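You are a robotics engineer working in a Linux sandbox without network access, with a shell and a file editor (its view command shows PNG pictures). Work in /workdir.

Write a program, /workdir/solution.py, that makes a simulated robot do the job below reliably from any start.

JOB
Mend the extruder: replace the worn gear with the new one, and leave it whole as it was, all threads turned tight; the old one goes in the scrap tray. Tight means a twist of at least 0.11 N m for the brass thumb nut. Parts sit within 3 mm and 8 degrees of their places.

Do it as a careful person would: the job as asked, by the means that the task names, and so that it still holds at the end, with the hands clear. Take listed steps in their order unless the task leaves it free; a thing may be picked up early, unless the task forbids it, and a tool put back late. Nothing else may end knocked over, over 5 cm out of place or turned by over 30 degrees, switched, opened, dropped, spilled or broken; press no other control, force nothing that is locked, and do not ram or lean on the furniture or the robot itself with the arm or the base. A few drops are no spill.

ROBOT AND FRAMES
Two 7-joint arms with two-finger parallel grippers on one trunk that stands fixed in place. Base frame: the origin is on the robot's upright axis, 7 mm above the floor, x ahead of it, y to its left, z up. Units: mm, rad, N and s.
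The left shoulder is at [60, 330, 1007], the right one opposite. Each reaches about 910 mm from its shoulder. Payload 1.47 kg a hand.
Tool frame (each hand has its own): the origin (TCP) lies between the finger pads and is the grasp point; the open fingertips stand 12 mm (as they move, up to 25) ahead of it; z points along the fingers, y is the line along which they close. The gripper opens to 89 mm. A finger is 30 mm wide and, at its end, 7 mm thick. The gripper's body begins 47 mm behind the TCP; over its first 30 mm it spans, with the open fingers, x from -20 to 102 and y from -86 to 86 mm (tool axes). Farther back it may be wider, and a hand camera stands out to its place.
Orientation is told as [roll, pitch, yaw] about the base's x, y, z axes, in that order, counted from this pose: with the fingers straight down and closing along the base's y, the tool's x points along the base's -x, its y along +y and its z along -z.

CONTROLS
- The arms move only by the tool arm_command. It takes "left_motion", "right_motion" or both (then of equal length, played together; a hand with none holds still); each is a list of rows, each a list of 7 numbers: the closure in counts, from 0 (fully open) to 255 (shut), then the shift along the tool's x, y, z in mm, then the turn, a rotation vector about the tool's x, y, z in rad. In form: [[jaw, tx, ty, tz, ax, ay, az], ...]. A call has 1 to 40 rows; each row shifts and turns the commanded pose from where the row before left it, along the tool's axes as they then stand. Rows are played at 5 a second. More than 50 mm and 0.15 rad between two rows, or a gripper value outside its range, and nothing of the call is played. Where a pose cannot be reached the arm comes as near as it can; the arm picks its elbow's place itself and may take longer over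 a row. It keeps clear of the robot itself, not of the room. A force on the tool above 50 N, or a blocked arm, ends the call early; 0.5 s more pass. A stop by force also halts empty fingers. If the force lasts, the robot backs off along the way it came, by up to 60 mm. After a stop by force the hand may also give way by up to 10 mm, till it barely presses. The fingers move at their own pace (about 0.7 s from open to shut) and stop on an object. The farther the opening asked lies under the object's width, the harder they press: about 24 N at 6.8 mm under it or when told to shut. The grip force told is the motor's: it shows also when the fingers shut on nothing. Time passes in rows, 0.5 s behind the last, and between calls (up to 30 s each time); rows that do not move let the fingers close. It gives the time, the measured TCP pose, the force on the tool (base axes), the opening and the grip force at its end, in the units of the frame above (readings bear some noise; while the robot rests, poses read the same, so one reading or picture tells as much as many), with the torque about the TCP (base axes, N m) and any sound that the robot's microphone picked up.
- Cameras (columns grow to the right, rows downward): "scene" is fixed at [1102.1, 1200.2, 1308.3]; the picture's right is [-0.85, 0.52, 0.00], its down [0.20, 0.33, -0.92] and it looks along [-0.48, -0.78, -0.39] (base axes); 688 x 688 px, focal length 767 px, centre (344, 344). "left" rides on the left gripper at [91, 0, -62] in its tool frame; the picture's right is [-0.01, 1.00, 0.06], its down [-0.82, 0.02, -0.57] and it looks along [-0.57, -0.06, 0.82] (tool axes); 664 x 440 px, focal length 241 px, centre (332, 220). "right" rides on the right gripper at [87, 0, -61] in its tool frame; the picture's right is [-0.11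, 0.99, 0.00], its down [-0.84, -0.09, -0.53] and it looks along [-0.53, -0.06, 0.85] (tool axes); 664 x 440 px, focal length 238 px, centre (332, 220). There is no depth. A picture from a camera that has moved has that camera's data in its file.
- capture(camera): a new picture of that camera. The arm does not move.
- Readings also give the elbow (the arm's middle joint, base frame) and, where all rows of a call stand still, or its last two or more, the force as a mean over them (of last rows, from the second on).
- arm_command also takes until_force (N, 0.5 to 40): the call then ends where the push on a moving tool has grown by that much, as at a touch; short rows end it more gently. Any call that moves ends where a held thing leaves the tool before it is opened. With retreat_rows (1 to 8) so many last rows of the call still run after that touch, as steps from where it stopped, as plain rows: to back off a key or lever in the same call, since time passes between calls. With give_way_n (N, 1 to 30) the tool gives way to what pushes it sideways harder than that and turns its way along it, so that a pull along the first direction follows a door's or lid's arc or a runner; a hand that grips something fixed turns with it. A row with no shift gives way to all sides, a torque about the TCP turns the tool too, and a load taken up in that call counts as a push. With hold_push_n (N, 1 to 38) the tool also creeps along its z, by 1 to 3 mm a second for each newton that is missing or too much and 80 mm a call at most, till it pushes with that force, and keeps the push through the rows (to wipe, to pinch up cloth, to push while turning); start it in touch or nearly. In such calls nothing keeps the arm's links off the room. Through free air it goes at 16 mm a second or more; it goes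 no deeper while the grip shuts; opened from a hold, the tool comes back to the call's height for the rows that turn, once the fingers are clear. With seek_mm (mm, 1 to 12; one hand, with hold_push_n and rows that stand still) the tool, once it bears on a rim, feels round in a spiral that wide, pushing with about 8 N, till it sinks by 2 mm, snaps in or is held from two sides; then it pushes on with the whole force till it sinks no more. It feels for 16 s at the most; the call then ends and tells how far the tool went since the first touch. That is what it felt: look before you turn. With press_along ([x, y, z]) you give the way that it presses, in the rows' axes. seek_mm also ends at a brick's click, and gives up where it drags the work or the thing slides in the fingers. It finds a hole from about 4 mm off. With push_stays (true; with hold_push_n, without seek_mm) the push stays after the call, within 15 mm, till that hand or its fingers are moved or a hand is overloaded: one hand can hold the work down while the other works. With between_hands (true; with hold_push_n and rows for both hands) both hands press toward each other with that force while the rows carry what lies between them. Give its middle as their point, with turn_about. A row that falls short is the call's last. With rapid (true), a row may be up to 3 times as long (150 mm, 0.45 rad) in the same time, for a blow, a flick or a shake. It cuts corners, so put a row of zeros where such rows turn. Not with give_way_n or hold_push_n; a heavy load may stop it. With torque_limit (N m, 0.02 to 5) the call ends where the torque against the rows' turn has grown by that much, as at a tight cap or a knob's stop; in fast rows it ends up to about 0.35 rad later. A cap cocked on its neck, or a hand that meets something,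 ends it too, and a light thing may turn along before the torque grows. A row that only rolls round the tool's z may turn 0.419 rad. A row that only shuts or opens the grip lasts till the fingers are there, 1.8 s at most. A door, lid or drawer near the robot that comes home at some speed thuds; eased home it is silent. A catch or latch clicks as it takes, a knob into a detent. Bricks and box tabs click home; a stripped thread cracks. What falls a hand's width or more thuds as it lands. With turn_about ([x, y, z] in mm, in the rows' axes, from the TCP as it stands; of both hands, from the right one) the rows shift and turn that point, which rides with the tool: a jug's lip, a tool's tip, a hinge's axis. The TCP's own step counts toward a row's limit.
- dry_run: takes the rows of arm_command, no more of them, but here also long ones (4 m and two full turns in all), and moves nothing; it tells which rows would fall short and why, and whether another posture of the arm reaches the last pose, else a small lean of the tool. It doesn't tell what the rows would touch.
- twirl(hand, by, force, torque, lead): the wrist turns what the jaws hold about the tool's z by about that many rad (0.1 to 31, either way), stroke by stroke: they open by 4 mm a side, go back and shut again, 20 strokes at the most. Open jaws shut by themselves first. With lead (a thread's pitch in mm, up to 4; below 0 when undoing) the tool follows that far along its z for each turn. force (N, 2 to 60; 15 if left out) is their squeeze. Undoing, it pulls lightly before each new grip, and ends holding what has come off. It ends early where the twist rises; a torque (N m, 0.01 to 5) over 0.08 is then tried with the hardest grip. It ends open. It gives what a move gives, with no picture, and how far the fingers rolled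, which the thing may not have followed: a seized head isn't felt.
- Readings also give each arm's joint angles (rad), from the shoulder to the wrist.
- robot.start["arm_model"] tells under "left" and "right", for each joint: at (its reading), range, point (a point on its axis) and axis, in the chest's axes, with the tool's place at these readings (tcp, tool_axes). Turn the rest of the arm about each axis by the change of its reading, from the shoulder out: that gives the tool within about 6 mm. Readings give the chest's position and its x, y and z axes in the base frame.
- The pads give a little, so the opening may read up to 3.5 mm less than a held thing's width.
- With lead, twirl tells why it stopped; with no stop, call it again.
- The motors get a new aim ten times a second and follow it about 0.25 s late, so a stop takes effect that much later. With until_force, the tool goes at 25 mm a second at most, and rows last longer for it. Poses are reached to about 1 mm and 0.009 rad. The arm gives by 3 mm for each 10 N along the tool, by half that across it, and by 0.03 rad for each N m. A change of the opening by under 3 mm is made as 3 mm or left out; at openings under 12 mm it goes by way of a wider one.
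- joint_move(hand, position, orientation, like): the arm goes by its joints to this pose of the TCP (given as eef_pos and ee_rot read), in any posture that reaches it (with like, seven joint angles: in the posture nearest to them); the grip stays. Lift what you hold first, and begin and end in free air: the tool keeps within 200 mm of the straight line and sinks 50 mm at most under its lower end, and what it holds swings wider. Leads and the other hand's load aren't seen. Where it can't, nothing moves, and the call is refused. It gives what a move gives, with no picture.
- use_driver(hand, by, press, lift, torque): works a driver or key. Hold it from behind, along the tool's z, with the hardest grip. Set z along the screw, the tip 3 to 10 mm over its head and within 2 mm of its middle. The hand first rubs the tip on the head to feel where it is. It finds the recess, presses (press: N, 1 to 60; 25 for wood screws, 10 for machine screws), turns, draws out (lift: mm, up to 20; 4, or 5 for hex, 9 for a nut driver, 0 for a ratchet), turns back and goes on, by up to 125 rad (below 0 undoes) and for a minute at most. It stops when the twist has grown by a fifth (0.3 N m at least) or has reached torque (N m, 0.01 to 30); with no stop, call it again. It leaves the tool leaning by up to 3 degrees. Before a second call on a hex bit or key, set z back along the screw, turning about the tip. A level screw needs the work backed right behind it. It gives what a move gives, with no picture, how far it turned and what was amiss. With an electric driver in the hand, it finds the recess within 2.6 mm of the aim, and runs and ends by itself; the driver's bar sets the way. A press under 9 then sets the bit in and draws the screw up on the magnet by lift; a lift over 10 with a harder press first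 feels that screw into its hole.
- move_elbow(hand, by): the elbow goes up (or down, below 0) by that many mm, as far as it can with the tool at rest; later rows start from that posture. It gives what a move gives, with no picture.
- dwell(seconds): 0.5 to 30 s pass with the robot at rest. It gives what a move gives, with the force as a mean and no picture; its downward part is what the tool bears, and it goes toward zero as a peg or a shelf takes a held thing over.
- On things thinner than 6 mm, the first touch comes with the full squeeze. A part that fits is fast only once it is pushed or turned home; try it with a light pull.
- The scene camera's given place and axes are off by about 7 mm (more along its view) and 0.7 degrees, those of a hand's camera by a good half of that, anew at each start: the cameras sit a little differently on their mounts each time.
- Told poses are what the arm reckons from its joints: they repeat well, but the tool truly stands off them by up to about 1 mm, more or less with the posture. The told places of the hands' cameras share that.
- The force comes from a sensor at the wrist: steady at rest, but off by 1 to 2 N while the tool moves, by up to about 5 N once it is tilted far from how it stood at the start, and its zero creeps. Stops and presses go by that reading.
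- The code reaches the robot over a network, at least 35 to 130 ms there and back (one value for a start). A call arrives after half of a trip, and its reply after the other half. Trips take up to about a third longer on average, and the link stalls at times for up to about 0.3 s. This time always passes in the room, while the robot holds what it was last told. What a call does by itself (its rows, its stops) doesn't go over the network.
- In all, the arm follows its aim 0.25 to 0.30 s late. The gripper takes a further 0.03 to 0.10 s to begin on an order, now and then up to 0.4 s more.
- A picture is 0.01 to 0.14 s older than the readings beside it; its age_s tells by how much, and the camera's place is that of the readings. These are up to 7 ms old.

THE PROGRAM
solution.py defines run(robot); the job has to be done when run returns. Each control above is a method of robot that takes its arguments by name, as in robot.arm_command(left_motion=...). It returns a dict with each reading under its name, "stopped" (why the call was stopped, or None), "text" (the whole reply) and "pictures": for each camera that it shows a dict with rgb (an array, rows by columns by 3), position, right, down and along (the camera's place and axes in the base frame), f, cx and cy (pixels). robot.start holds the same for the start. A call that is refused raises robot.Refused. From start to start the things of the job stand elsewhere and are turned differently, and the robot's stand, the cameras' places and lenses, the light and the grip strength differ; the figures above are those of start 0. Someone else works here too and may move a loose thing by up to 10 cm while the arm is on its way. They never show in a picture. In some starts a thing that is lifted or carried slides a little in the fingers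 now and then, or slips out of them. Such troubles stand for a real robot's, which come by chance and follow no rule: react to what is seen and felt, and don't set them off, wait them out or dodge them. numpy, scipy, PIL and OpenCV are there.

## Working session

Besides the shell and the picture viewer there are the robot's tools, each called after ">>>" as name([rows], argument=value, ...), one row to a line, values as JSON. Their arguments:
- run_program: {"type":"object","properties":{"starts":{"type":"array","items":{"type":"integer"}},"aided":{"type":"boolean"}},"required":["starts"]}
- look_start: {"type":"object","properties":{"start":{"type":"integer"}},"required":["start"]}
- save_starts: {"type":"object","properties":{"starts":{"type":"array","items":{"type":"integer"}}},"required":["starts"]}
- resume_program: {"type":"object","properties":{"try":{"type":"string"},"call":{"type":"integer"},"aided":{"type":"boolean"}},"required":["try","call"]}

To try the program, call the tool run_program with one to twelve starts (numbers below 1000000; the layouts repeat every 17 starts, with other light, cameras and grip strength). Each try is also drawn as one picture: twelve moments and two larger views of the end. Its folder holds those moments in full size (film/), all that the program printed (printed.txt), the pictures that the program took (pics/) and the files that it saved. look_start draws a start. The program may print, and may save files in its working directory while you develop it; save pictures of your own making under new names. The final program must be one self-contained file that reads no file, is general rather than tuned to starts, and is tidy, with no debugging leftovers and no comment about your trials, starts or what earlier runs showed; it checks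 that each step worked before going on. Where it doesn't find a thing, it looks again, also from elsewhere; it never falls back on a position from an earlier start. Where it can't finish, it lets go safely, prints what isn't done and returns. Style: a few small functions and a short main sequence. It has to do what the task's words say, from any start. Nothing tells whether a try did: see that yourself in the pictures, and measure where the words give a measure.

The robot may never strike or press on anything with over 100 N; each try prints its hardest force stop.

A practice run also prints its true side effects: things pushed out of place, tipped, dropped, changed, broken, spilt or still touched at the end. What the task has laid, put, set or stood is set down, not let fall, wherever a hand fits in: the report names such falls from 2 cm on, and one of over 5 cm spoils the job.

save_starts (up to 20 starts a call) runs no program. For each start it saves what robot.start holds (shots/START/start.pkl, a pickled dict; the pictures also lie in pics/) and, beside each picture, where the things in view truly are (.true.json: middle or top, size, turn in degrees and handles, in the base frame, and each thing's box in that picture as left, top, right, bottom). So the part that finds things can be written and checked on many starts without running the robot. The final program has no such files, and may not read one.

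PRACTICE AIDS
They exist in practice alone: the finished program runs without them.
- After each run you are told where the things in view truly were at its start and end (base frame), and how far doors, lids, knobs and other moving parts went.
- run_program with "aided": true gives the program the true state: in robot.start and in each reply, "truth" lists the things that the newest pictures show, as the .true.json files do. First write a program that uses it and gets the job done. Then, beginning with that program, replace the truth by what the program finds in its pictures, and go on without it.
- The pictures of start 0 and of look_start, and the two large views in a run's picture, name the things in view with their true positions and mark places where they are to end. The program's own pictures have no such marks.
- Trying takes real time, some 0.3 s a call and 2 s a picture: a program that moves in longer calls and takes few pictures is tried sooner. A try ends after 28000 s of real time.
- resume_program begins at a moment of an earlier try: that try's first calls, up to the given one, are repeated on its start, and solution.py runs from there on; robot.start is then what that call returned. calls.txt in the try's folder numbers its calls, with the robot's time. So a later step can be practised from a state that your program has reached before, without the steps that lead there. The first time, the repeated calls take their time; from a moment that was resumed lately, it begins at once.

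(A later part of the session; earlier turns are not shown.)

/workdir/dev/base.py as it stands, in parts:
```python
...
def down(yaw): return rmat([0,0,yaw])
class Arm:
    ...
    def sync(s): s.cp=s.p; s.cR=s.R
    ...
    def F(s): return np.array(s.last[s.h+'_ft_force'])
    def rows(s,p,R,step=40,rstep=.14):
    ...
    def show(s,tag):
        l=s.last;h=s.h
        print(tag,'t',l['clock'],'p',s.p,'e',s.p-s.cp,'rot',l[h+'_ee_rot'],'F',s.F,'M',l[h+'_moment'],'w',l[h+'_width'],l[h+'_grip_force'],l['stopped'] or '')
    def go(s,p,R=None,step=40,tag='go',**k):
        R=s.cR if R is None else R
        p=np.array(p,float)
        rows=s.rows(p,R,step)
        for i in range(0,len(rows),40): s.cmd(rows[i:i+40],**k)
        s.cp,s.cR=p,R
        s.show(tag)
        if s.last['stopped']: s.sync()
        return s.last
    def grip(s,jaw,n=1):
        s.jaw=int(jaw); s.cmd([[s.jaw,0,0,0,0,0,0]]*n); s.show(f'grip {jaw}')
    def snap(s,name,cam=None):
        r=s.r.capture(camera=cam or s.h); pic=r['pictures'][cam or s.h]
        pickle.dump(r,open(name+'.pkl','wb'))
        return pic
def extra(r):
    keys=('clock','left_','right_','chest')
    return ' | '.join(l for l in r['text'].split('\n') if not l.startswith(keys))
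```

```bash
cd /workdir; head -50 runs/003_start0/printed.txt | cut -c1-220; cat runs/003_start0/calls.txt | tail -12
```

```text
go t 3.0 p [ 520.5  239.7 1099.5] e [ 0.5 -0.3 -0.5] rot [-0.005, 0.002, -1.572] F [-0.2  0.2  0.7] M [-0.04, -0.03, -0.01] w 88.8 0.0 
go t 4.7 p [519.8 239.7 899.1] e [-0.2 -0.3 -0.9] rot [-0.002, 0.0, -1.569] F [-0.5 -0.6 -0.3] M [0.07, -0.08, 0.0] w 88.8 0.1 
grip 0 t 5.6 p [519.7 240.2 899.2] e [-0.3  0.2 -0.8] rot [0.0, 0.0, -1.569] F [-0.3 -0.5 -0.1] M [0.07, -0.05, 0.0] w 88.8 0.1 
touch t 9.0 p [520.3 240.2 866.1] e [ 0.3  0.2 16.1] rot [0.003, 0.0, -1.569] F [-1.   0.2  0.9] M [0.0, -0.1, 0.01] w 88.8 0.4 stopped in row 14 (left hand): the force on the tool changed by as much as was asked; the co
left joints allow a turn about the tool's z of: [5.585, -1.222] | stopped in row 14 (left hand): the force on the tool changed by as much as was asked; the commanded pose now lies on the row's line, as far along as the t
grip 0 t 10.3 p [520.5 240.2 866.2] e [0.2 0.  0.1] rot [0.002, 0.0, -1.569] F [-0.8 -0.2  0.5] M [0.02, -0.07, -0.01] w 88.8 0.1 
go t 11.1 p [519.9 240.2 889.4] e [-0.1  0.2 -0.6] rot [0.0, 0.0, -1.569] F [ 0.  -0.2 -0.2] M [0.03, 0.0, 0.0] w 88.8 0.1 
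grip 50 t 12.2 p [519.9 239.9 889.7] e [-0.1 -0.1 -0.3] rot [0.0, 0.0, -1.569] F [ 0.4 -0.2 -0.1] M [0.03, 0.06, 0.0] w 72.0 0.1 
touch t 14.4 p [519.3 240.4 872.2] e [-0.7  0.4 22.2] rot [0.0, 0.0, -1.569] F [-1.1 -0.9  1. ] M [0.11, -0.11, -0.01] w 72.0 0.1 stopped in row 8 (left hand): the force on the tool changed by as much as was asked; the c
left joints allow a turn about the tool's z of: [5.585, -1.222] | stopped in row 8 (left hand): the force on the tool changed by as much as was asked; the commanded pose now lies on the row's line, as far along as the to
grip 50 t 15.6 p [519.6 240.4 872.2] e [0.3 0.  0. ] rot [0.0, 0.0, -1.569] F [-0.8 -0.5  0.4] M [0.08, -0.09, 0.0] w 72.0 0.1 
go t 16.5 p [520.6 239.5 890. ] e [ 0.6 -0.5  0. ] rot [0.0, 0.0, -1.569] F [-0.1  0.   0. ] M [0.01, -0.01, 0.0] w 72.0 0.0 
grip 100 t 17.6 p [520.8 239.3 890.2] e [ 0.8 -0.7  0.2] rot [0.0, 0.0, -1.569] F [-0.3 -0.3  0. ] M [0.05, -0.05, 0.0] w 54.1 0.0 
touch t 19.6 p [521.2 239.1 876.4] e [ 1.2 -0.9 26.4] rot [0.002, 0.0, -1.569] F [-0.9 -0.4  0.2] M [0.06, -0.09, 0.0] w 54.1 0.1 stopped in row 7 (left hand): the force on the tool changed by as much as was asked; the c
left joints allow a turn about the tool's z of: [5.585, -1.222] | stopped in row 7 (left hand): the force on the tool changed by as much as was asked; the commanded pose now lies on the row's line, as far along as the to
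grip 100 t 20.8 p [520.4 239.8 876.1] e [-0.8  0.7 -0.3] rot [0.0, 0.0, -1.569] F [-0.5 -0.1  0. ] M [0.02, -0.07, 0.0] w 54.1 0.1 
go t 21.7 p [519.4 240.2 890.1] e [-0.6  0.2  0.1] rot [0.002, 0.0, -1.569] F [-0.4 -0.7  0.1] M [0.1, -0.06, 0.0] w 54.1 0.1 
grip 150 t 22.7 p [519.3 240.4 890. ] e [-0.7  0.4  0. ] rot [-0.003, 0.002, -1.573] F [-0.2 -0.7  0. ] M [0.11, -0.03, 0.0] w 36.8 0.2 
touch t 24.5 p [519.4 240.3 878.5] e [-0.6  0.3 28.5] rot [-0.003, 0.002, -1.573] F [-0.1 -0.1  0.1] M [0.02, -0.02, 0.0] w 36.8 0.1 stopped in row 6 (left hand): the force on the tool changed by as much as was asked; th
left joints allow a turn about the tool's z of: [5.585, -1.222] | stopped in row 6 (left hand): the force on the tool changed by as much as was asked; the commanded pose now lies on the row's line, as far along as the to
grip 150 t 25.8 p [519.3 240.3 878.6] e [-0.1  0.   0.1] rot [-0.003, 0.002, -1.573] F [ 0.  -0.1  0.1] M [0.02, -0.01, 0.0] w 36.8 0.0 
go t 26.6 p [519.5 239.9 889.3] e [-0.5 -0.1 -0.7] rot [-0.003, 0.004, -1.573] F [-0.3  0.  -0.1] M [0.0, -0.05, 0.0] w 36.8 0.0 
grip 200 t 27.9 p [519.6 240.  890.4] e [-0.4  0.   0.4] rot [-0.003, 0.004, -1.573] F [ 0.4 -0.1 -0.4] M [0.01, 0.06, -0.01] w 18.9 0.0 
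touch t 29.6 p [520.2 239.5 879.4] e [ 0.2 -0.5 29.4] rot [-0.003, 0.002, -1.573] F [-0.6 -0.2  1. ] M [0.03, -0.03, 0.0] w 18.9 0.0 stopped in row 6 (left hand): the force on the tool changed by as much as was asked; th
left joints allow a turn about the tool's z of: [5.585, -1.222] | stopped in row 6 (left hand): the force on the tool changed by as much as was asked; the commanded pose now lies on the row's line, as far along as the to
grip 200 t 30.8 p [520.4 239.5 879.4] e [0.2 0.  0. ] rot [-0.003, 0.002, -1.573] F [-0.1 -0.4  0.5] M [0.04, 0.01, 0.0] w 18.9 0.0 
go t 31.7 p [519.6 241.3 890.2] e [-0.4  1.3  0.2] rot [0.004, -0.001, -1.564] F [-0.2  0.  -0.1] M [-0.01, -0.03, 0.0] w 18.9 0.0 
grip 230 t 32.7 p [519.9 239.9 890.2] e [-0.1 -0.1  0.2] rot [0.004, -0.001, -1.564] F [ 0.  -0.6  0.1] M [0.08, 0.01, 0.0] w 8.0 0.0 
touch t 34.5 p [519.9 240.6 879.1] e [-0.1  0.6 29.1] rot [0.004, -0.001, -1.564] F [-0.7 -0.2  0.1] M [0.04, -0.06, 0.01] w 8.0 0.6 stopped in row 6 (left hand): the force on the tool changed by as much as was asked; th
left joints allow a turn about the tool's z of: [5.585, -1.222] | stopped in row 6 (left hand): the force on the tool changed by as much as was asked; the commanded pose now lies on the row's line, as far along as the to
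grip 230 t 35.7 p [519.9 240.7 879.1] e [0.  0.1 0. ] rot [0.004, -0.001, -1.564] F [-0.4 -0.2  0.1] M [0.02, -0.05, 0.0] w 8.0 0.0 
go t 36.7 p [519.6 239.4 890.3] e [-0.4 -0.6  0.3] rot [-0.005, -0.005, -1.573] F [ 0.1  0.  -0.1] M [0.0, 0.0, 0.01] w 8.0 0.0 
grip 255 t 37.7 p [519.8 239.9 890. ] e [-0.2 -0.1  0. ] rot [-0.002, 0.002, -1.572] F [-0.4 -0.3  0. ] M [0.04, -0.07, 0.0] w 0.0 19.7 
touch t 39.5 p [519.8 240.1 878.3] e [-0.2  0.1 28.3] rot [-0.003, 0.002, -1.572] F [-0.5 -0.2  0.2] M [0.06, -0.02, 0.0] w 0.0 19.9 stopped in row 6 (left hand): the force on the tool changed by as much as was asked; th
left joints allow a turn about the tool's z of: [5.585, -1.222] | stopped in row 6 (left hand): the force on the tool changed by as much as was asked; the commanded pose now lies on the row's line, as far along as the to
grip 255 t 40.8 p [519.9 240.  878.3] e [ 0.1 -0.1  0. ] rot [-0.002, 0.002, -1.572] F [-0.5 -0.4 -0.1] M [0.06, -0.06, 0.01] w 0.0 19.9 
go t 41.6 p [520.2 240.  889.4] e [ 0.2  0.  -0.6] rot [0.003, -0.002, -1.573] F [-0.4 -0.4 -0.4] M [0.06, -0.06, 0.0] w 0.0 19.7 
[0, 0, 0] t 42.5 p [520.2 240.1 889.5] e [ 0.2  0.1 -0.5] rot [0.003, -0.002, -1.573] F [-0.2 -0.3 -0.7] M [0.05, -0.03, 0.0] w 0.0 19.3 
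[1, 0, 0] t 43.5 p [521.  239.7 889.4] e [ 0.  -0.3 -0.6] rot [0.003, -0.002, -1.573] F [-0.6 -0.4 -0.1] M [0.05, -0.1, 0.0] w 0.0 19.6 
[1, 0, 0] t 44.3 p [522.4 240.2 889.4] e [ 0.4  0.2 -0.6] rot [0.003, -0.002, -1.573] F [-0.5 -0.5  0.1] M [0.07, -0.08, 0.0] w 0.0 19.0 
[-1, 0, 0] t 45.1 p [520.9 239.5 889.4] e [-0.1 -0.5 -0.6] rot [0.003, -0.002, -1.573] F [-0.5 -0.7 -0.4] M [0.1, -0.07, 0.0] w 0.0 19.4 
[-0.3, 0, 0] t 46.0 p [520.9 239.6 889.4] e [ 0.2 -0.4 -0.6] rot [0.003, -0.002, -1.573] F [-0.2 -0.6 -0.2] M [0.08, -0.04, 0.0] w 0.0 19.3 
[-0.3, 0, 0] t 46.9 p [520.9 239.6 889.4] e [ 0.5 -0.4 -0.6] rot [0.003, -0.002, -1.573] F [-0.3 -0.7  0. ] M [0.1, -0.04, 0.0] w 0.0 19.5 
[0, 0.3, 0] t 47.7 p [520.3 240.1 889.2] e [-0.1 -0.2 -0.8] rot [0.003, -0.002, -1.573] F [-0.1 -0.4 -0.1] M [0.06, -0.02, 0.01] w 0.0 19.5 
[0, 0.3, 0] t 48.6 p [520.3 240.1 889.2] e [-0.1 -0.5 -0.8] rot [0.003, -0.002, -1.573] F [-0.1 -0.5  0.2] M [0.08, -0.02, 0.0] w 0.0 19.3 
[0, -0.3, 0] t 49.4 p [520.3 240.1 889.2] e [-0.1 -0.2 -0.8] rot [0.003, -0.002, -1.573] F [-0.2 -0.1  0.2] M [0.02, -0.02, 0.0] w 0.0 19.2 
[0, 0, 0] t 50.2 p [520.3 240.1 889.2] e [-0.1 -0.2 -0.8] rot [0.003, -0.002, -1.573] F [-0.2 -0.2  0.1] M [0.03, -0.02, 0.0] w 0.0 19.5 
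[0, 0, 1] t 51.1 p [520.3 240.1 890.6] e [-0.1 -0.2 -0.4] rot [0.003, -0.002, -1.573] F [-0.2  0.  -0.5] M [0.01, -0.04, 0.0] w 0.0 19.3 
[0, 0, -1] t 52.0 p [520.3 240.1 890.5] e [-0.1 -0.2  0.5] rot [0.003, -0.002, -1.573] F [ 0.1 -0.2 -0.5] M [0.03, 0.0, 0.0] w 0.0 19.8 
[0, 0, 0] t 52.8 p [520.3 240.1 890.5] e [-0.1 -0.2  0.5] rot [0.003, -0.002, -1.573] F [ 0.2 -0.2 -0.2] M [0.03, 0.02, 0.0] w 0.0 19.7 
45 55.5 s arm_command
46 57.1 s arm_command
47 59.0 s arm_command
48 60.2 s arm_command
49 60.3 s capture
50 61.8 s arm_command
51 63.0 s arm_command
52 63.1 s capture
53 135.8 s twirl
54 135.9 s capture
55 178.7 s twirl
56 178.8 s capture
```

View /workdir/runs/003_start0/film.png

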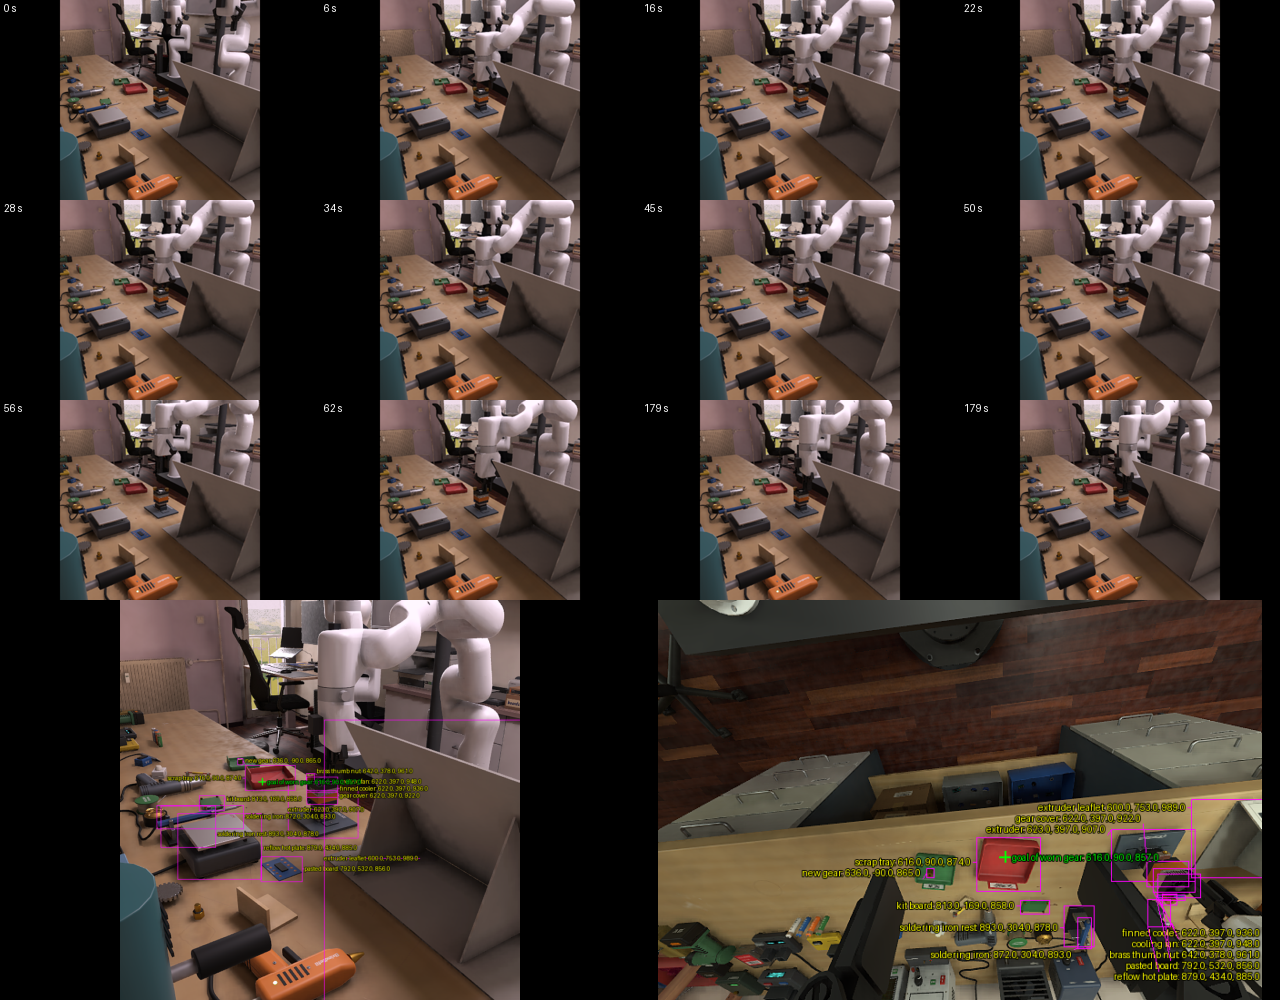

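```bash
cd /workdir; cat dev/base.py > solution.py; cat >> solution.py <<'E'
def tr(L,name):
    r=L.r.capture(camera='left')
    T=[t for t in r['truth'] if t['name']==name and 'centre' in t]
    print('TRUTH',T)
    return T
def run(robot):
    L=Arm(robot,'left'); L.jaw=255
    Y=down(0)
    L.go(L.p+[0,0,20]); L.snap('nut_held')
    L.go(L.p+[0,0,20],Y)
    L.go([520,160,1030]); L.go([520,160,900]); L.go([520,160,860],until_force=3,step=3); print(extra(L.last))
    L.grip(170); L.go([520,160,930]); L.snap('nut_down')
    L.go([520,160,1030]); L.go([642.5,378,1030],down(-.6)); L.snap('stud')
    L.go([642.5,378,981],until_force=5,step=5)
    L.grip(255);L.grip(255,3)
    for i in range(4):
        L.last=robot.twirl(hand='left',by=-31,lead=-0.7,torque=0.5,force=20); L.show('twirl'); print(extra(L.last))
        if L.last['left_grip_force']>3: break
    L.sync()
    L.go(L.p+[0,0,20]); L.go(L.p+[0,0,20],Y)
    L.go([520,200,1030]); L.go([520,200,900]); L.go([520,200,860],until_force=3,step=3)
    L.grip(170); L.go([520,200,1030])
    Y=down(0.017)
    for name,z,spot in (('cooling fan',944,[520,270]),('finned cooler',932,[600,240]),('gear cover',918,[680,240])):
        L.jaw=60
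        L.go([622.5,396.7,1010],Y); c=tr(L,name)[0]['centre']
        L.go([622.5,396.7,z+23.6],until_force=5,step=5)
        L.grip(255);L.grip(255,3);L.snap(name[-3:]+'0')
        L.go(L.cp+[0,0,25],step=3,until_force=12);L.grip(255,3)
        L.go([622.5,396.7,1020],step=5,until_force=12);L.grip(255,3);L.snap(name[-3:]+'1')
        L.go([*spot,1020]);L.go([*spot,900]);L.go([*spot,860],until_force=3,step=3)
        L.grip(60); L.go([*spot,930]);L.snap(name[-3:]+'2');L.go([*spot,1020])
    L.go([622.5,396.7,1010],Y); tr(L,'worn gear')
    L.go([622.5,396.7,980],Y); tr(L,'worn gear')
E
```

```text
(no output)
```

>>> resume_program(try="runs/003_start0", call=56, aided=true)

```text
start 0: the program ran to its end; ended at 291 s after 81 calls; force stops 1, the hardest at 68 N; side effects: none; picture: runs/004_start0/film.png
truly, at the start (base frame, mm): extruder middle [623.0, 396.0, 907.0], turned -89.0 degrees; new gear middle [636.0, -90.0, 865.0], turned -30.0 degrees; gear cover middle [623.0, 396.0, 922.0], turned -89.0 degrees; finned cooler middle [623.0, 396.0, 936.0], turned -89.0 degrees; cooling fan middle [623.0, 396.0, 948.0], turned -89.0 degrees; brass thumb nut middle [604.0, 415.0, 961.0], turned 116.0 degrees; brass thumb nut middle [643.0, 378.0, 961.0], turned 53.0 degrees; scrap tray top [616.0, 90.0, 857.0], turned -101.0 degrees; scrap tray middle [616.0, 90.0, 874.0], turned -101.0 degrees; spares tray middle [631.0, -77.0, 868.0], turned -103.0 degrees
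truly, at the end (base frame, mm): extruder middle [525.0, 266.0, 906.0], turned -86.0 degrees; new gear middle [636.0, -90.0, 865.0], turned -30.0 degrees; gear cover middle [525.0, 267.0, 921.0], turned -87.0 degrees; finned cooler middle [525.0, 266.0, 935.0], turned -87.0 degrees; cooling fan middle [524.0, 266.0, 947.0], turned -88.0 degrees; brass thumb nut middle [549.0, 150.0, 860.0], turned -50.0 degrees; brass thumb nut middle [544.0, 248.0, 960.0], turned 40.0 degrees; scrap tray top [616.0, 90.0, 857.0], turned -101.0 degrees; reflow hot plate start key middle [813.0, 394.0, 878.0], slid to -0.0 (shut 0.0, open 3.0); pasted board middle [792.0, 532.0, 856.0], turned -85.0 degrees; reflow hot plate middle [879.0, 434.0, 885.0], turned -89.0 degrees; soldering iron middle [872.0, 304.0, 893.0], turned -89.0 degrees; soldering iron rest middle [893.0, 304.0, 878.0], turned -89.0 degrees; kit board middle [813.0, 169.0, 858.0], turned -98.0 degrees; scrap tray middle [616.0, 90.0, 874.0], turned -101.0 degrees; extruder leaflet middle [600.0, 753.0, 989.0], turned -89.0 degrees
truly, parts that move: reflow hot plate start key slides from 0 (shut) to 3 (open) mm: -0 at the start, -0 to -0 on the way, -0 at the end; hot air gun trigger slides from 0 (shut) to 9 (open) mm: -0 at the start, -0 to -0 on the way, -0 at the end; brass wool slides from 0 (shut) to 10 (open) mm: -0 at the start, -0 to -0 on the way, -0 at the end
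1, 0.0] w 68.0 0.1 
go t 261.1 p [ 623.5  395.5 1009.4] e [ 1.  -1.2 -0.6] rot [-0.002, -0.001, 0.018] F [-0.1 -0.4 -0.3] M [0.08, -0.01, -0.01] w 68.0 0.0 
TRUTH [{'name': 'gear cover', 'centre': [525.0, 267.0, 921.0], 'size': [50.0, 50.0, 17.0], 'yaw': -87.0, 'tilt': 2, 'foot_top_z': [911.0, 930.0]}]
go t 265.5 p [623.4 397.2 941.4] e [ 0.9  0.5 -0.2] rot [-0.004, -0.001, 0.018] F [-0.4 -0.4  0.3] M [0.06, -0.06, 0.0] w 68.0 0.0 
grip 255 t 266.9 p [623.5 397.2 941.4] e [ 1.   0.5 -0.2] rot [-0.004, -0.001, 0.018] F [-0.5 -0.7  0.3] M [0.1, -0.08, 0.0] w 0.0 17.3 
grip 255 t 268.2 p [623.5 397.2 941.4] e [ 1.   0.5 -0.2] rot [-0.004, -0.001, 0.018] F [-0.7 -0.5  0.3] M [0.08, -0.11, 0.0] w 0.0 17.7 
go t 270.7 p [623.3 397.2 966.4] e [ 0.8  0.5 -0.2] rot [-0.004, -0.001, 0.018] F [-0.3 -0.1 -0.1] M [0.02, -0.04, -0.01] w 0.0 17.8 
grip 255 t 272.0 p [623.3 397.  966.4] e [ 0.8  0.3 -0.2] rot [-0.004, -0.001, 0.018] F [-0.2  0.  -0.1] M [0.0, -0.02, -0.01] w 0.0 17.5 
go t 274.8 p [ 623.3  397.4 1020.4] e [0.8 0.7 0.4] rot [-0.004, -0.001, 0.018] F [-0.1 -0.5  0.2] M [0.09, -0.03, 0.0] w 0.0 17.9 
grip 255 t 276.1 p [ 623.3  397.2 1020.1] e [0.8 0.5 0.1] rot [-0.004, -0.001, 0.018] F [-0.1 -0.5  0. ] M [0.08, -0.01, 0.0] w 0.0 17.9 
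go t 278.6 p [ 680.3  240.7 1020.5] e [0.3 0.7 0.5] rot [-0.003, -0.003, 0.012] F [ 0.4 -0.5 -0.1] M [0.09, 0.06, 0.0] w 0.0 17.2 
go t 280.8 p [681.3 239.5 900.9] e [ 1.3 -0.5  0.9] rot [-0.003, -0.003, 0.012] F [ 0.1 -0.2  0.2] M [0.03, 0.01, -0.01] w 0.0 16.8 
go t 283.4 p [681.3 240.2 877.9] e [ 1.3  0.2 17.9] rot [-0.003, -0.001, 0.012] F [-0.1  0.1  0. ] M [0.02, -0.02, -0.01] w 0.0 17.8 stopped in row 10 (left hand): the force on the tool changed by as much as was asked; the commanded pose now lies on the row's line, as far along as the tool got
grip 60 t 284.9 p [681.8 240.3 877.5] e [ 0.5  0.1 -0.4] rot [-0.003, -0.001, 0.012] F [-0.4 -0.2  0. ] M [0.02, -0.06, 0.0] w 67.5 0.0 
go t 286.1 p [680.3 240.  930.7] e [0.3 0.  0.7] rot [-0.005, -0.003, 0.012] F [-0.2 -0.2 -0.1] M [0.04, -0.04, -0.01] w 67.5 0.1 
go t 287.5 p [ 679.5  239.3 1019.9] e [-0.5 -0.7 -0.1] rot [-0.003, -0.001, 0.012] F [-0.1 -0.6 -0.3] M [0.08, -0.02, 0.0] w 67.5 0.1 
go t 289.3 p [ 621.9  395.8 1009.8] e [-0.6 -0.9 -0.2] rot [-0.003, -0.003, 0.012] F [-0.2 -0.2 -0.4] M [0.02, -0.04, 0.0] w 67.5 0.1 
TRUTH []
go t 290.5 p [621.9 396.4 980. ] e [-0.6 -0.3  0. ] rot [-0.002, 0.002, 0.021] F [-0.3 -0.1 -0.6] M [0.02, -0.05, 0.0] w 67.5 0.1 
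TRUTH []
```

```bash
cd /workdir; head -42 runs/004_start0/printed.txt | cut -c1-260 | sed 's/stopped in row/SIR/; s/the force on the tool changed.*/touch/'; ls runs/004_start0/pics | grep png | tr '\n' ' '
```

```text
go t 179.7 p [ 602.7  414.5 1005.9] e [ 0.  -0.3 -1.3] rot [0.009, -0.012, -0.18] F [-0.2 -0.2 -0.9] M [0.04, -0.03, 0.0] w 16.8 23.9 
go t 180.8 p [ 602.9  414.2 1025.6] e [ 0.2 -0.3 -0.3] rot [-0.003, 0.0, 0.0] F [-0.6 -0.1  0.2] M [0.02, -0.09, -0.01] w 16.8 23.6 
go t 183.0 p [ 520.9  159.8 1030.7] e [ 0.9 -0.2  0.7] rot [-0.003, -0.002, 0.002] F [-0.2  0.3  0.2] M [-0.01, -0.03, 0.0] w 16.8 24.1 
go t 184.1 p [520.7 159.4 974.3] e [ 0.7 -0.6 74.3] rot [-0.002, 0.0, -0.002] F [-0.4 -0.1 -0.4] M [0.01, -0.06, -0.01] w 16.8 24.2 
go t 187.5 p [520.9 159.5 960.3] e [  0.9  -0.5 100.3] rot [-0.003, 0.0, 0.0] F [-0.3  0.1 -0.3] M [-0.02, -0.05, 0.01] w 16.8 24.4 
left joints allow a turn about the tool's z of: [6.283, 0.0]
grip 170 t 188.6 p [520.9 159.5 960.3] e [  0.9  -0.5 100.3] rot [-0.003, 0.0, 0.0] F [-0.4 -0.2 -0.1] M [0.03, -0.08, 0.0] w 30.1 0.1 
go t 189.6 p [ 520.5  159.9 1029.7] e [ 0.5 -0.1 99.7] rot [-0.003, -0.002, 0.0] F [ 0.3 -0.2 -0.5] M [0.03, 0.03, 0.0] w 30.1 0.0 
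go t 190.9 p [ 520.6  159.1 1129.9] e [ 0.6 -0.9 99.9] rot [-0.002, -0.002, -0.002] F [ 0.2  0.  -0.2] M [-0.01, 0.03, 0.0] w 30.1 0.1 
go t 193.8 p [ 642.8  376.3 1129.9] e [ 0.3 -1.7 99.9] rot [-0.002, 0.002, -0.599] F [ 0.2 -0.5 -0.4] M [0.09, 0.03, 0.0] w 30.1 0.0 
go t 197.3 p [ 643.2  377.7 1080.7] e [ 0.7 -0.3 99.7] rot [-0.002, 0.002, -0.599] F [-0.1 -0.1  0.2] M [0.02, -0.01, 0.0] w 30.1 0.0 
grip 255 t 198.6 p [ 643.2  377.6 1080.6] e [ 0.7 -0.4 99.6] rot [-0.002, 0.002, -0.599] F [-0.2 -0.1 -0.2] M [0.02, -0.03, 0.0] w 0.0 19.8 
grip 255 t 199.8 p [ 643.2  377.6 1080.6] e [ 0.7 -0.4 99.6] rot [-0.002, 0.002, -0.599] F [-0.4 -0.2 -0.4] M [0.02, -0.06, 0.0] w 0.0 19.4 
twirl t 202.0 p [ 643.2  377.6 1080.6] e [ 0.7 -0.4 99.6] rot [-0.002, 0.002, -0.599] F [-0.2 -0.2 -0.3] M [0.03, -0.04, 0.0] w 0.0 19.6 the jaws are shut, and hold nothing
fingers rolled: 0.0 | strokes: 0 | stopped: the jaws are shut, and hold nothing
go t 202.9 p [ 642.5  378.3 1099.9] e [-0.7  0.7 -0.7] rot [-0.002, 0.002, -0.599] F [-0.4 -0.2 -0.3] M [0.03, -0.05, 0.0] w 0.0 19.4 
go t 204.5 p [ 641.9  379.1 1120. ] e [-0.6  0.8  0.1] rot [-0.002, -0.003, 0.003] F [ 0.  -0.3 -0.5] M [0.04, 0.0, -0.01] w 0.0 19.4 
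go t 206.5 p [ 520.   200.3 1029.9] e [ 0.   0.3 -0.1] rot [-0.002, -0.004, 0.0] F [ 0.  -0.8 -0.2] M [0.11, -0.01, 0.0] w 0.0 19.5 
go t 208.4 p [520.2 200.2 899.4] e [ 0.2  0.2 -0.6] rot [-0.004, -0.002, 0.0] F [ 0.2 -0.3 -0.2] M [0.04, 0.02, 0.0] w 0.0 19.8 
go t 210.9 p [520.5 200.2 878.1] e [ 0.5  0.2 18.1] rot [-0.004, -0.002, 0.0] F [-0.2 -0.4  0.3] M [0.09, -0.01, 0.0] w 0.0 19.3 SIR 10 (left hand): touch
grip 170 t 212.2 p [520.7 199.9 878.7] e [ 0.2 -0.3  0.6] rot [-0.002, -0.002, 0.0] F [ 0.1 -1.5  1.4] M [0.06, 0.03, 0.01] w 29.6 0.2 
go t 213.6 p [ 520.   199.5 1029.6] e [ 0.  -0.5 -0.4] rot [-0.002, -0.005, 0.002] F [-0.5  0.3 -0.3] M [-0.03, -0.09, -0.01] w 30.1 0.1 
go t 215.5 p [ 623.   395.7 1010.2] e [ 0.5 -1.   0.2] rot [0.002, 0.0, 0.014] F [ 0.4 -0.2 -0.4] M [0.01, 0.02, 0.0] w 68.0 0.0 
TRUTH [{'name': 'cooling fan', 'centre': [622.0, 397.0, 948.0], 'size': [50.0, 50.0, 11.0], 'yaw': -89.0, 'tilt': 0, 'foot_top_z': [942.0, 953.0]}]
go t 218.0 p [622.2 396.3 968.2] e [-0.3 -0.4  0.6] rot [0.004, -0.002, 0.016] F [-0.3 -0.2 -0.3] M [0.03, -0.05, 0.0] w 68.0 0.2 
grip 255 t 219.6 p [622.2 395.6 968.8] e [-0.3 -1.1  1.2] rot [0.0, 0.0, 0.017] F [-3.1 -2.1  0.7] M [0.0, -0.07, -0.12] w 49.9 23.5 
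grip 255 t 220.9 p [622.2 395.6 968.8] e [-0.3 -1.1  1.2] rot [0.0, 0.0, 0.017] F [-3.  -1.9  0.6] M [-0.02, -0.03, -0.12] w 49.9 23.6 
go t 222.6 p [623.2 394.9 969.7] e [  0.7  -1.8 -22.9] rot [0.003, 0.002, 0.017] F [ 1.3 -2.6 -8.1] M [0.15, 0.04, -0.01] w 49.9 23.7 SIR 5 (left hand): touch
grip 255 t 223.8 p [623.4 394.9 969.6] e [ 0.2  0.  -0.1] rot [0.004, 0.005, 0.016] F [-0.3 -2.9 -7.6] M [0.14, 0.05, -0.04] w 49.9 23.9 
go t 226.8 p [ 621.6  398.6 1021.3] e [-0.9  1.9  1.3] rot [0.0, -0.001, 0.019] F [  0.    0.1 -13.6] M [0.03, 0.05, 0.0] w 49.9 23.6 
grip 255 t 228.1 p [ 621.7  398.4 1021.2] e [-0.8  1.7  1.2] rot [0.0, -0.001, 0.019] F [ -0.4   0.  -13.7] M [0.05, 0.01, 0.0] w 49.9 23.8 
go t 230.0 p [ 518.8  270.9 1020.8] e [-1.2  0.9  0.8] rot [0.0, -0.001, 0.019] F [  0.   -0.7 -14.1] M [0.11, 0.01, -0.01] w 49.9 23.3 
go t 231.3 p [524.6 266.  964.2] e [ 4.6 -4.  64.2] rot [0.0, -0.016, 0.007] F [-3.3 -1.6 -7.1] M [0.28, 0.1, 0.13] w 49.9 23.6 SIR 3 (left hand): the force on the tool passed its limit at 68 N (the readings are from after the stop); the commanded p
go t 232.3 p [524.6 266.2 964.3] e [  4.6  -3.8 104.3] rot [0.0, -0.016, 0.007] F [ -0.9   0.2 -10.7] M [0.26, 0.12, 0.07] w 49.9 23.7 SIR 2 (left hand): touch
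grip 60 t 233.4 p [524.7 266.2 964.6] e [0.1 0.  0.3] rot [-0.005, -0.023, 0.007] F [-0.5 -0.6 -0.5] M [0.08, -0.09, 0.0] w 68.0 0.0 
go t 234.2 p [520.4 270.5 929.5] e [ 0.4  0.5 -0.5] rot [-0.005, -0.021, 0.007] F [-0.1 -0.1 -0.2] M [0.02, -0.02, 0.0] w 68.0 0.1 
go t 235.6 p [ 519.6  270.5 1020. ] e [-0.4  0.5  0. ] rot [-0.004, -0.025, 0.007] F [-0.2  0.2 -0.1] M [-0.02, -0.04, -0.01] w 68.0 0.0 
go t 237.2 p [ 623.   396.8 1009. ] e [ 0.5  0.1 -1. ] rot [-0.004, -0.002, 0.016] F [-0.4 -0.5  0.1] M [0.07, -0.06, 0.0] w 68.0 0.1 
TRUTH [{'name': 'finned cooler', 'centre': [525.0, 266.0, 935.0], 'size': [50.0, 50.0, 12.0], 'yaw': -87.0, 'tilt': 2, 'foot_top_z': [928.0, 942.0]}]
go t 240.2 p [623.3 396.7 955.3] e [ 0.8  0.  -0.3] rot [-0.004, -0.004, 0.016] F [-0.1  0.3  0. ] M [-0.04, -0.02, 0.0] w 68.0 0.0 
grip 255 t 241.7 p [623.4 396.9 955.5] e [ 0.9  0.2 -0.1] rot [-0.004, -0.004, 0.018] F [0.  0.2 0. ] M [-0.02, -0.01, 0.0] w 0.0 18.4 
grip 255 t 242.9 p [623.4 396.9 955.5] e [ 0.9  0.2 -0.1] rot [-0.004, -0.004, 0.018] F [-0.2 -0.3  0.1] M [0.04, -0.03, 0.0] w 0.0 18.4 
070_left.png 072_left.png 080_left.png 083_left.png 098_left.png 102_left.png 108_left.png 114_left.png 118_left.png 122_left.png 128_left.png 134_left.png 138_left.png 142_left.png 148_left.png 154_left.png 157_left.png 159_left.png 
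```

```bash
cd /workdir; cat dev/base.py > solution.py; cat >> solution.py <<'E'
def run(robot):
    L=Arm(robot,'left'); L.jaw=255
    Y=down(0)
    L.go(L.p+[0,0,20])
    L.go(L.p+[0,0,20],Y)
    L.go([520,160,1030]); print(L.last['text'])
    print(robot.dry_run(left_motion=L.rows(np.array([520,160,900.]),Y)))
    L.go([520,160,900]); print(L.last['text']); print(L.last.keys())
E
```

```text
(no output)
```

>>> resume_program(try="runs/003_start0", call=56, aided=true)

```text
start 0: the program ran to its end; ended at 184 s after 5 calls; force stops 0; side effects: ph nut is still touched; picture: runs/005_start0/film.png
truly, at the start (base frame, mm): extruder middle [623.0, 396.0, 907.0], turned -89.0 degrees; new gear middle [636.0, -90.0, 865.0], turned -30.0 degrees; gear cover middle [623.0, 396.0, 922.0], turned -89.0 degrees; finned cooler middle [623.0, 396.0, 936.0], turned -89.0 degrees; cooling fan middle [623.0, 396.0, 948.0], turned -89.0 degrees; brass thumb nut middle [604.0, 415.0, 961.0], turned 116.0 degrees; brass thumb nut middle [643.0, 378.0, 961.0], turned 53.0 degrees; scrap tray top [616.0, 90.0, 857.0], turned -101.0 degrees; scrap tray middle [616.0, 90.0, 874.0], turned -101.0 degrees; spares tray middle [631.0, -77.0, 868.0], turned -103.0 degrees
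truly, at the end (base frame, mm): extruder middle [623.0, 397.0, 907.0], turned -89.0 degrees; new gear middle [636.0, -90.0, 865.0], turned -30.0 degrees; gear cover middle [622.0, 397.0, 922.0], turned -89.0 degrees; finned cooler middle [622.0, 397.0, 936.0], turned -89.0 degrees; cooling fan middle [622.0, 397.0, 948.0], turned -89.0 degrees; brass thumb nut middle [522.0, 160.0, 956.0], turned -163.0 degrees; brass thumb nut middle [642.0, 378.0, 961.0], turned 53.0 degrees; scrap tray top [616.0, 90.0, 857.0], turned -101.0 degrees; scrap tray middle [616.0, 90.0, 874.0], turned -101.0 degrees; spares tray middle [631.0, -77.0, 868.0], turned -103.0 degrees; kit board middle [813.0, 169.0, 858.0], turned -98.0 degrees; sleeved wire on its holder middle [788.0, -30.0, 863.0], turned -40.0 degrees; reflow hot plate start key middle [813.0, 394.0, 878.0], slid to -0.0 (shut 0.0, open 3.0); soldering iron middle [872.0, 304.0, 893.0], turned -89.0 degrees; soldering iron rest middle [893.0, 304.0, 878.0], turned -89.0 degrees; hot air gun trigger middle [893.0, -1.0, 871.0], slid to -0.0 (shut 0.0, open 9.0)
truly, parts that move: reflow hot plate start key slides from 0 (shut) to 3 (open) mm: -0 at the start, -0 to -0 on the way, -0 at the end; hot air gun trigger slides from 0 (shut) to 9 (open) mm: -0 at the start, -0 to -0 on the way, -0 at the end
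0]}, {'name': 'kit board', 'centre': [813.0, 169.0, 858.0], 'size': [70.0, 50.0, 10.0], 'yaw': -98.0, 'tilt': 180, 'foot_top_z': [853.0, 863.0]}, {'name': 'sleeved wire on its holder', 'centre': [788.0, -30.0, 863.0], 'size': [80.0, 30.0, 20.0], 'yaw': -40.0, 'tilt': 0, 'foot_top_z': [853.0, 873.0]}, {'name': 'reflow hot plate start key', 'centre': [813.0, 394.0, 878.0], 'handles': [[811.0, 394.0, 878.0]], 'moves': 'slides', 'axis': [1.0, 0.02, 0.0], 'now': -0.0, 'shut_open': [0.0, 3.0]}, {'name': 'soldering iron', 'centre': [872.0, 304.0, 893.0], 'size': [16.0, 191.0, 16.0], 'yaw': -89.0, 'tilt': 1, 'foot_top_z': [885.0, 901.0], 'handles': [[908.0, 305.0, 893.0]]}, {'name': 'soldering iron rest', 'centre': [893.0, 304.0, 878.0], 'size': [70.0, 130.0, 50.0], 'yaw': -89.0, 'tilt': 0, 'foot_top_z': [853.0, 903.0]}, {'name': 'hot air gun trigger', 'centre': [893.0, -1.0, 871.0], 'handles': [[888.0, -1.0, 871.0]], 'moves': 'slides', 'axis': [1.0, 0.02, 0.0], 'now': -0.0, 'shut_open': [0.0, 9.0]}], 'pictures': {}}
go t 184.1 p [521.4 159.6 974.6] e [ 1.4 -0.4 74.6] rot [0.0, 0.002, 0.0] F [-0.2 -0.1 -0.2] M [0.02, -0.03, 0.0] w 16.8 24.2 
clock: 184.1
left_eef_pos: [521.4, 159.6, 974.6]
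left_ee_rot: [0.0, 0.002, 0.0]
left_ft_force: [-0.2, -0.1, -0.2]
left_moment: [0.02, -0.03, 0.0]
left_width: 16.8
left_grip_force: 24.2
left_joint angles: [1.665, 0.623, -1.595, 1.895, 0.646, 1.325, 3.023]
left_elbow: [95.8, 156.0, 1245.9]
left hand out of reach, approached as far as the arm can: row 2 (row 2: the arm would meet the other arm; short by 9.0 mm and 0.0 rad)
right_eef_pos: [319.1, 27.4, 1151.1]
right_ee_rot: [0.002, 0.0, 0.001]
right_ft_force: [0.1, 0.8, 0.0]
right_moment: [-0.11, 0.01, 0.0]
right_width: 88.8
right_grip_force: 0.0
right_joint angles: [0.845, -0.086, 0.091, 1.606, 0.009, 1.62, -2.206]
right_elbow: [74.0, -306.9, 1303.1]
left joints allow a turn about the tool's z of: [6.283, 0.0]
chest position: [0.2, -0.0, 1006.9]
chest axes: [[1.0, 0.0, -0.0001], [0.0, 1.0, 0.0], [0.0001, 0.0, 1.0]]
dict_keys(['stopped', 'text', 'clock', 'left_eef_pos', 'left_ee_rot', 'left_ft_force', 'left_moment', 'left_width', 'left_grip_force', 'left_joint angles', 'left_elbow', 'left hand out of reach, approached as far as the arm can', 'right_eef_pos', 'right_ee_rot', 'right_ft_force', 'right_moment', 'right_width', 'right_grip_force', 'right_joint angles', 'right_elbow', "left joints allow a turn about the tool's z of", 'chest position', 'chest axes', 'truth', 'pictures'])
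```

```bash
cd /workdir; cat runs/005_start0/printed.txt | cut -c1-1500 | grep -v '^right_\|^chest'
```

```text
go t 179.7 p [ 602.8  414.7 1005.9] e [ 0.  -0.2 -1.4] rot [0.009, -0.012, -0.18] F [-0.2 -0.2 -0.9] M [0.04, -0.03, 0.0] w 16.8 24.1 
go t 180.7 p [ 602.3  414.9 1025.6] e [-0.5  0.2 -0.3] rot [-0.004, 0.0, 0.0] F [-0.6  0.   0.2] M [0.0, -0.09, 0.0] w 16.8 23.9 
go t 182.9 p [ 520.9  159.6 1030.3] e [ 0.9 -0.4  0.3] rot [0.0, 0.0, 0.002] F [ 0.1  0.2 -0.3] M [0.0, 0.01, -0.01] w 16.8 24.2 
clock: 182.9
left_eef_pos: [520.9, 159.6, 1030.3]
left_ee_rot: [0.0, 0.0, 0.002]
left_ft_force: [0.1, 0.2, -0.3]
left_moment: [0.0, 0.01, -0.01]
left_width: 16.8
left_grip_force: 24.2
left_joint angles: [1.679, 0.588, -1.665, 1.775, 0.59, 1.452, 3.06]
left_elbow: [95.0, 167.1, 1253.1]
left joints allow a turn about the tool's z of: [6.283, 0.0]
{'stopped': None, 'text': 'left hand would fall short: row 2, 3, 4 (row 2: the arm would meet the other arm; short by 9.0 mm and 0.0 rad; another posture of the arm reaches the last pose)', 'left hand would fall short': 'row 2, 3, 4 (row 2: the arm would meet the other arm; short by 9.0 mm and 0.0 rad; another posture of the arm reaches the last pose)', 'truth': [{'name': 'extruder', 'centre': [623.0, 397.0, 907.0], 'size': [130.0, 110.0, 107.0], 'yaw': -89.0, 'tilt': 0, 'foot_top_z': [853.0, 960.0]}, {'name': 'new gear', 'centre': [636.0, -90.0, 865.0], 'size': [15.0, 15.0, 15.0], 'yaw': -30.0, 'tilt': 0, 'foot_top_z': [857.0, 873.0]}, {'name': 'gear cover', 'centre': [622.0, 397.0, 922.0], 'size': [50.0, 50.0, 17.0], 'yaw': -89.0, 'tilt': 0, 'foot_top_z': [913.0, 930.0]}, {'name': 'finned cooler', 'centre': [622.0, 397.0, 936.0], 'size': [50.0, 50.0, 12.0], 'yaw': -89.0, 'tilt': 0, 'foot_top_z': [930.0, 942.0]}, {'name': 'cooling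 fan', 'centre': [622.0, 397.0, 948.0], 'size': [50.0, 50.0, 11.0], 'yaw': -89.0, 'tilt': 0, 'foot_top_z': [942.0, 953.0]}, {'name': 'brass thumb nut', 'centre': [521.0, 159.0, 1012.0], 'size': [17.0, 17.0, 13.0], 'yaw': -163.0, 'tilt': 1, 'foot_top_z': [1005.0, 1018.0]}, {'name': 'brass thumb nut', 'centre': [642.0, 378.0, 961.0], 'size': [17.0, 17.0, 13.0], 'yaw': 53.0, 'tilt': 0, 'foot_top_z': [954.0, 967.0]}, {'name': 'scrap tray', 'top': [616.0, 90.0, 857.0], 'size': [111.0, 111.0], 'yaw': -101.0}, {'name': 'scrap tray', 'centre': [616.0, 90.0,
go t 184.1 p [521.4 159.6 974.6] e [ 1.4 -0.4 74.6] rot [0.0, 0.002, 0.0] F [-0.2 -0.1 -0.2] M [0.02, -0.03, 0.0] w 16.8 24.2 
clock: 184.1
left_eef_pos: [521.4, 159.6, 974.6]
left_ee_rot: [0.0, 0.002, 0.0]
left_ft_force: [-0.2, -0.1, -0.2]
left_moment: [0.02, -0.03, 0.0]
left_width: 16.8
left_grip_force: 24.2
left_joint angles: [1.665, 0.623, -1.595, 1.895, 0.646, 1.325, 3.023]
left_elbow: [95.8, 156.0, 1245.9]
left hand out of reach, approached as far as the arm can: row 2 (row 2: the arm would meet the other arm; short by 9.0 mm and 0.0 rad)
left joints allow a turn about the tool's z of: [6.283, 0.0]
dict_keys(['stopped', 'text', 'clock', 'left_eef_pos', 'left_ee_rot', 'left_ft_force', 'left_moment', 'left_width', 'left_grip_force', 'left_joint angles', 'left_elbow', 'left hand out of reach, approached as far as the arm can', 'right_eef_pos', 'right_ee_rot', 'right_ft_force', 'right_moment', 'right_width', 'right_grip_force', 'right_joint angles', 'right_elbow', "left joints allow a turn about the tool's z of", 'chest position', 'chest axes', 'truth', 'pictures'])
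```

```bash
cd /workdir; python3 - <<'E'
s=open('dev/base.py').read()
s=s.replace("""        if s.last['stopped']: s.sync()
""","""        if s.last['stopped']: s.sync()
        elif np.linalg.norm(s.p-s.cp)>6 and 'hold_push_n' not in k: print(s.last['text']); raise RuntimeError('short')
""").replace("l['stopped'] or '')","(l['stopped'] or '')[:110])")
s+='''
def tr(L,name):
    r=L.r.capture(camera='left')
    T=[t for t in r['truth'] if t['name']==name and 'centre' in t]
    print('TRUTH',T)
    return T
'''
open('dev/base.py','w').write(s)
E
cat dev/base.py > solution.py; cat >> solution.py <<'E'
def run(robot):
    Rr=Arm(robot,'right'); Rr.go([420,-440,1200],down(-1.2))
    L=Arm(robot,'left'); L.jaw=255
    Y=down(-1.57)
    L.go(L.p+[0,0,20]); L.snap('nut_held')
    L.go(L.p+[0,0,20],Y)
    L.go([520,160,1030]); L.go([520,160,890]); L.go([520,160,860],until_force=3,step=3)
    L.grip(170); L.go([520,160,930]); L.snap('nut_down')
    L.go([520,160,1030]); L.go([642.4,378.3,1030],down(-1.57)); L.snap('stud')
    L.go([642.4,378.3,981],until_force=5,step=5)
    L.grip(255);L.grip(255,3)
    for i in range(4):
        L.last=robot.twirl(hand='left',by=-31,lead=-1.0,torque=0.5,force=20); L.show('twirl'); print(extra(L.last))
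        if L.last['left_grip_force']>3: break
    L.sync()
    L.go(L.p+[0,0,20]); L.go(L.p+[0,0,20],Y)
    L.go([520,200,1030]); L.go([520,200,890]); L.go([520,200,860],until_force=3,step=3)
    L.grip(170); L.go([520,200,1030])
    Y=down(0.017-np.pi)
    for name,z,spot in (('cooling fan',944,[520,270]),('finned cooler',932,[600,240]),('gear cover',918,[680,240])):
        L.jaw=60
        L.go([622.3,396.7,1010],down(-1.57))
        L.go([622.3,396.7,1010],Y); c=tr(L,name)[0]['centre']
        L.go([622.3,396.7,z+23.6],until_force=5,step=5)
        L.grip(255);L.grip(255,3);L.snap(name[-3:]+'0')
        L.go(L.cp+[0,0,25],step=3,until_force=12);L.grip(255,3)
        assert L.F[2]>-3
        L.go([622.3,396.7,1020],step=5,until_force=12);L.grip(255,3);L.snap(name[-3:]+'1')
        L.go([*spot,1020],down(-1.57));L.go([*spot,890]);L.go([*spot,860],until_force=3,step=3)
        L.grip(60); L.go([*spot,930]);L.snap(name[-3:]+'2');L.go([*spot,1020])
    L.go([622.3,396.7,1010],Y); tr(L,'worn gear')
    L.go([622.3,396.7,980],Y); tr(L,'worn gear')
E
```

```text
(no output)
```

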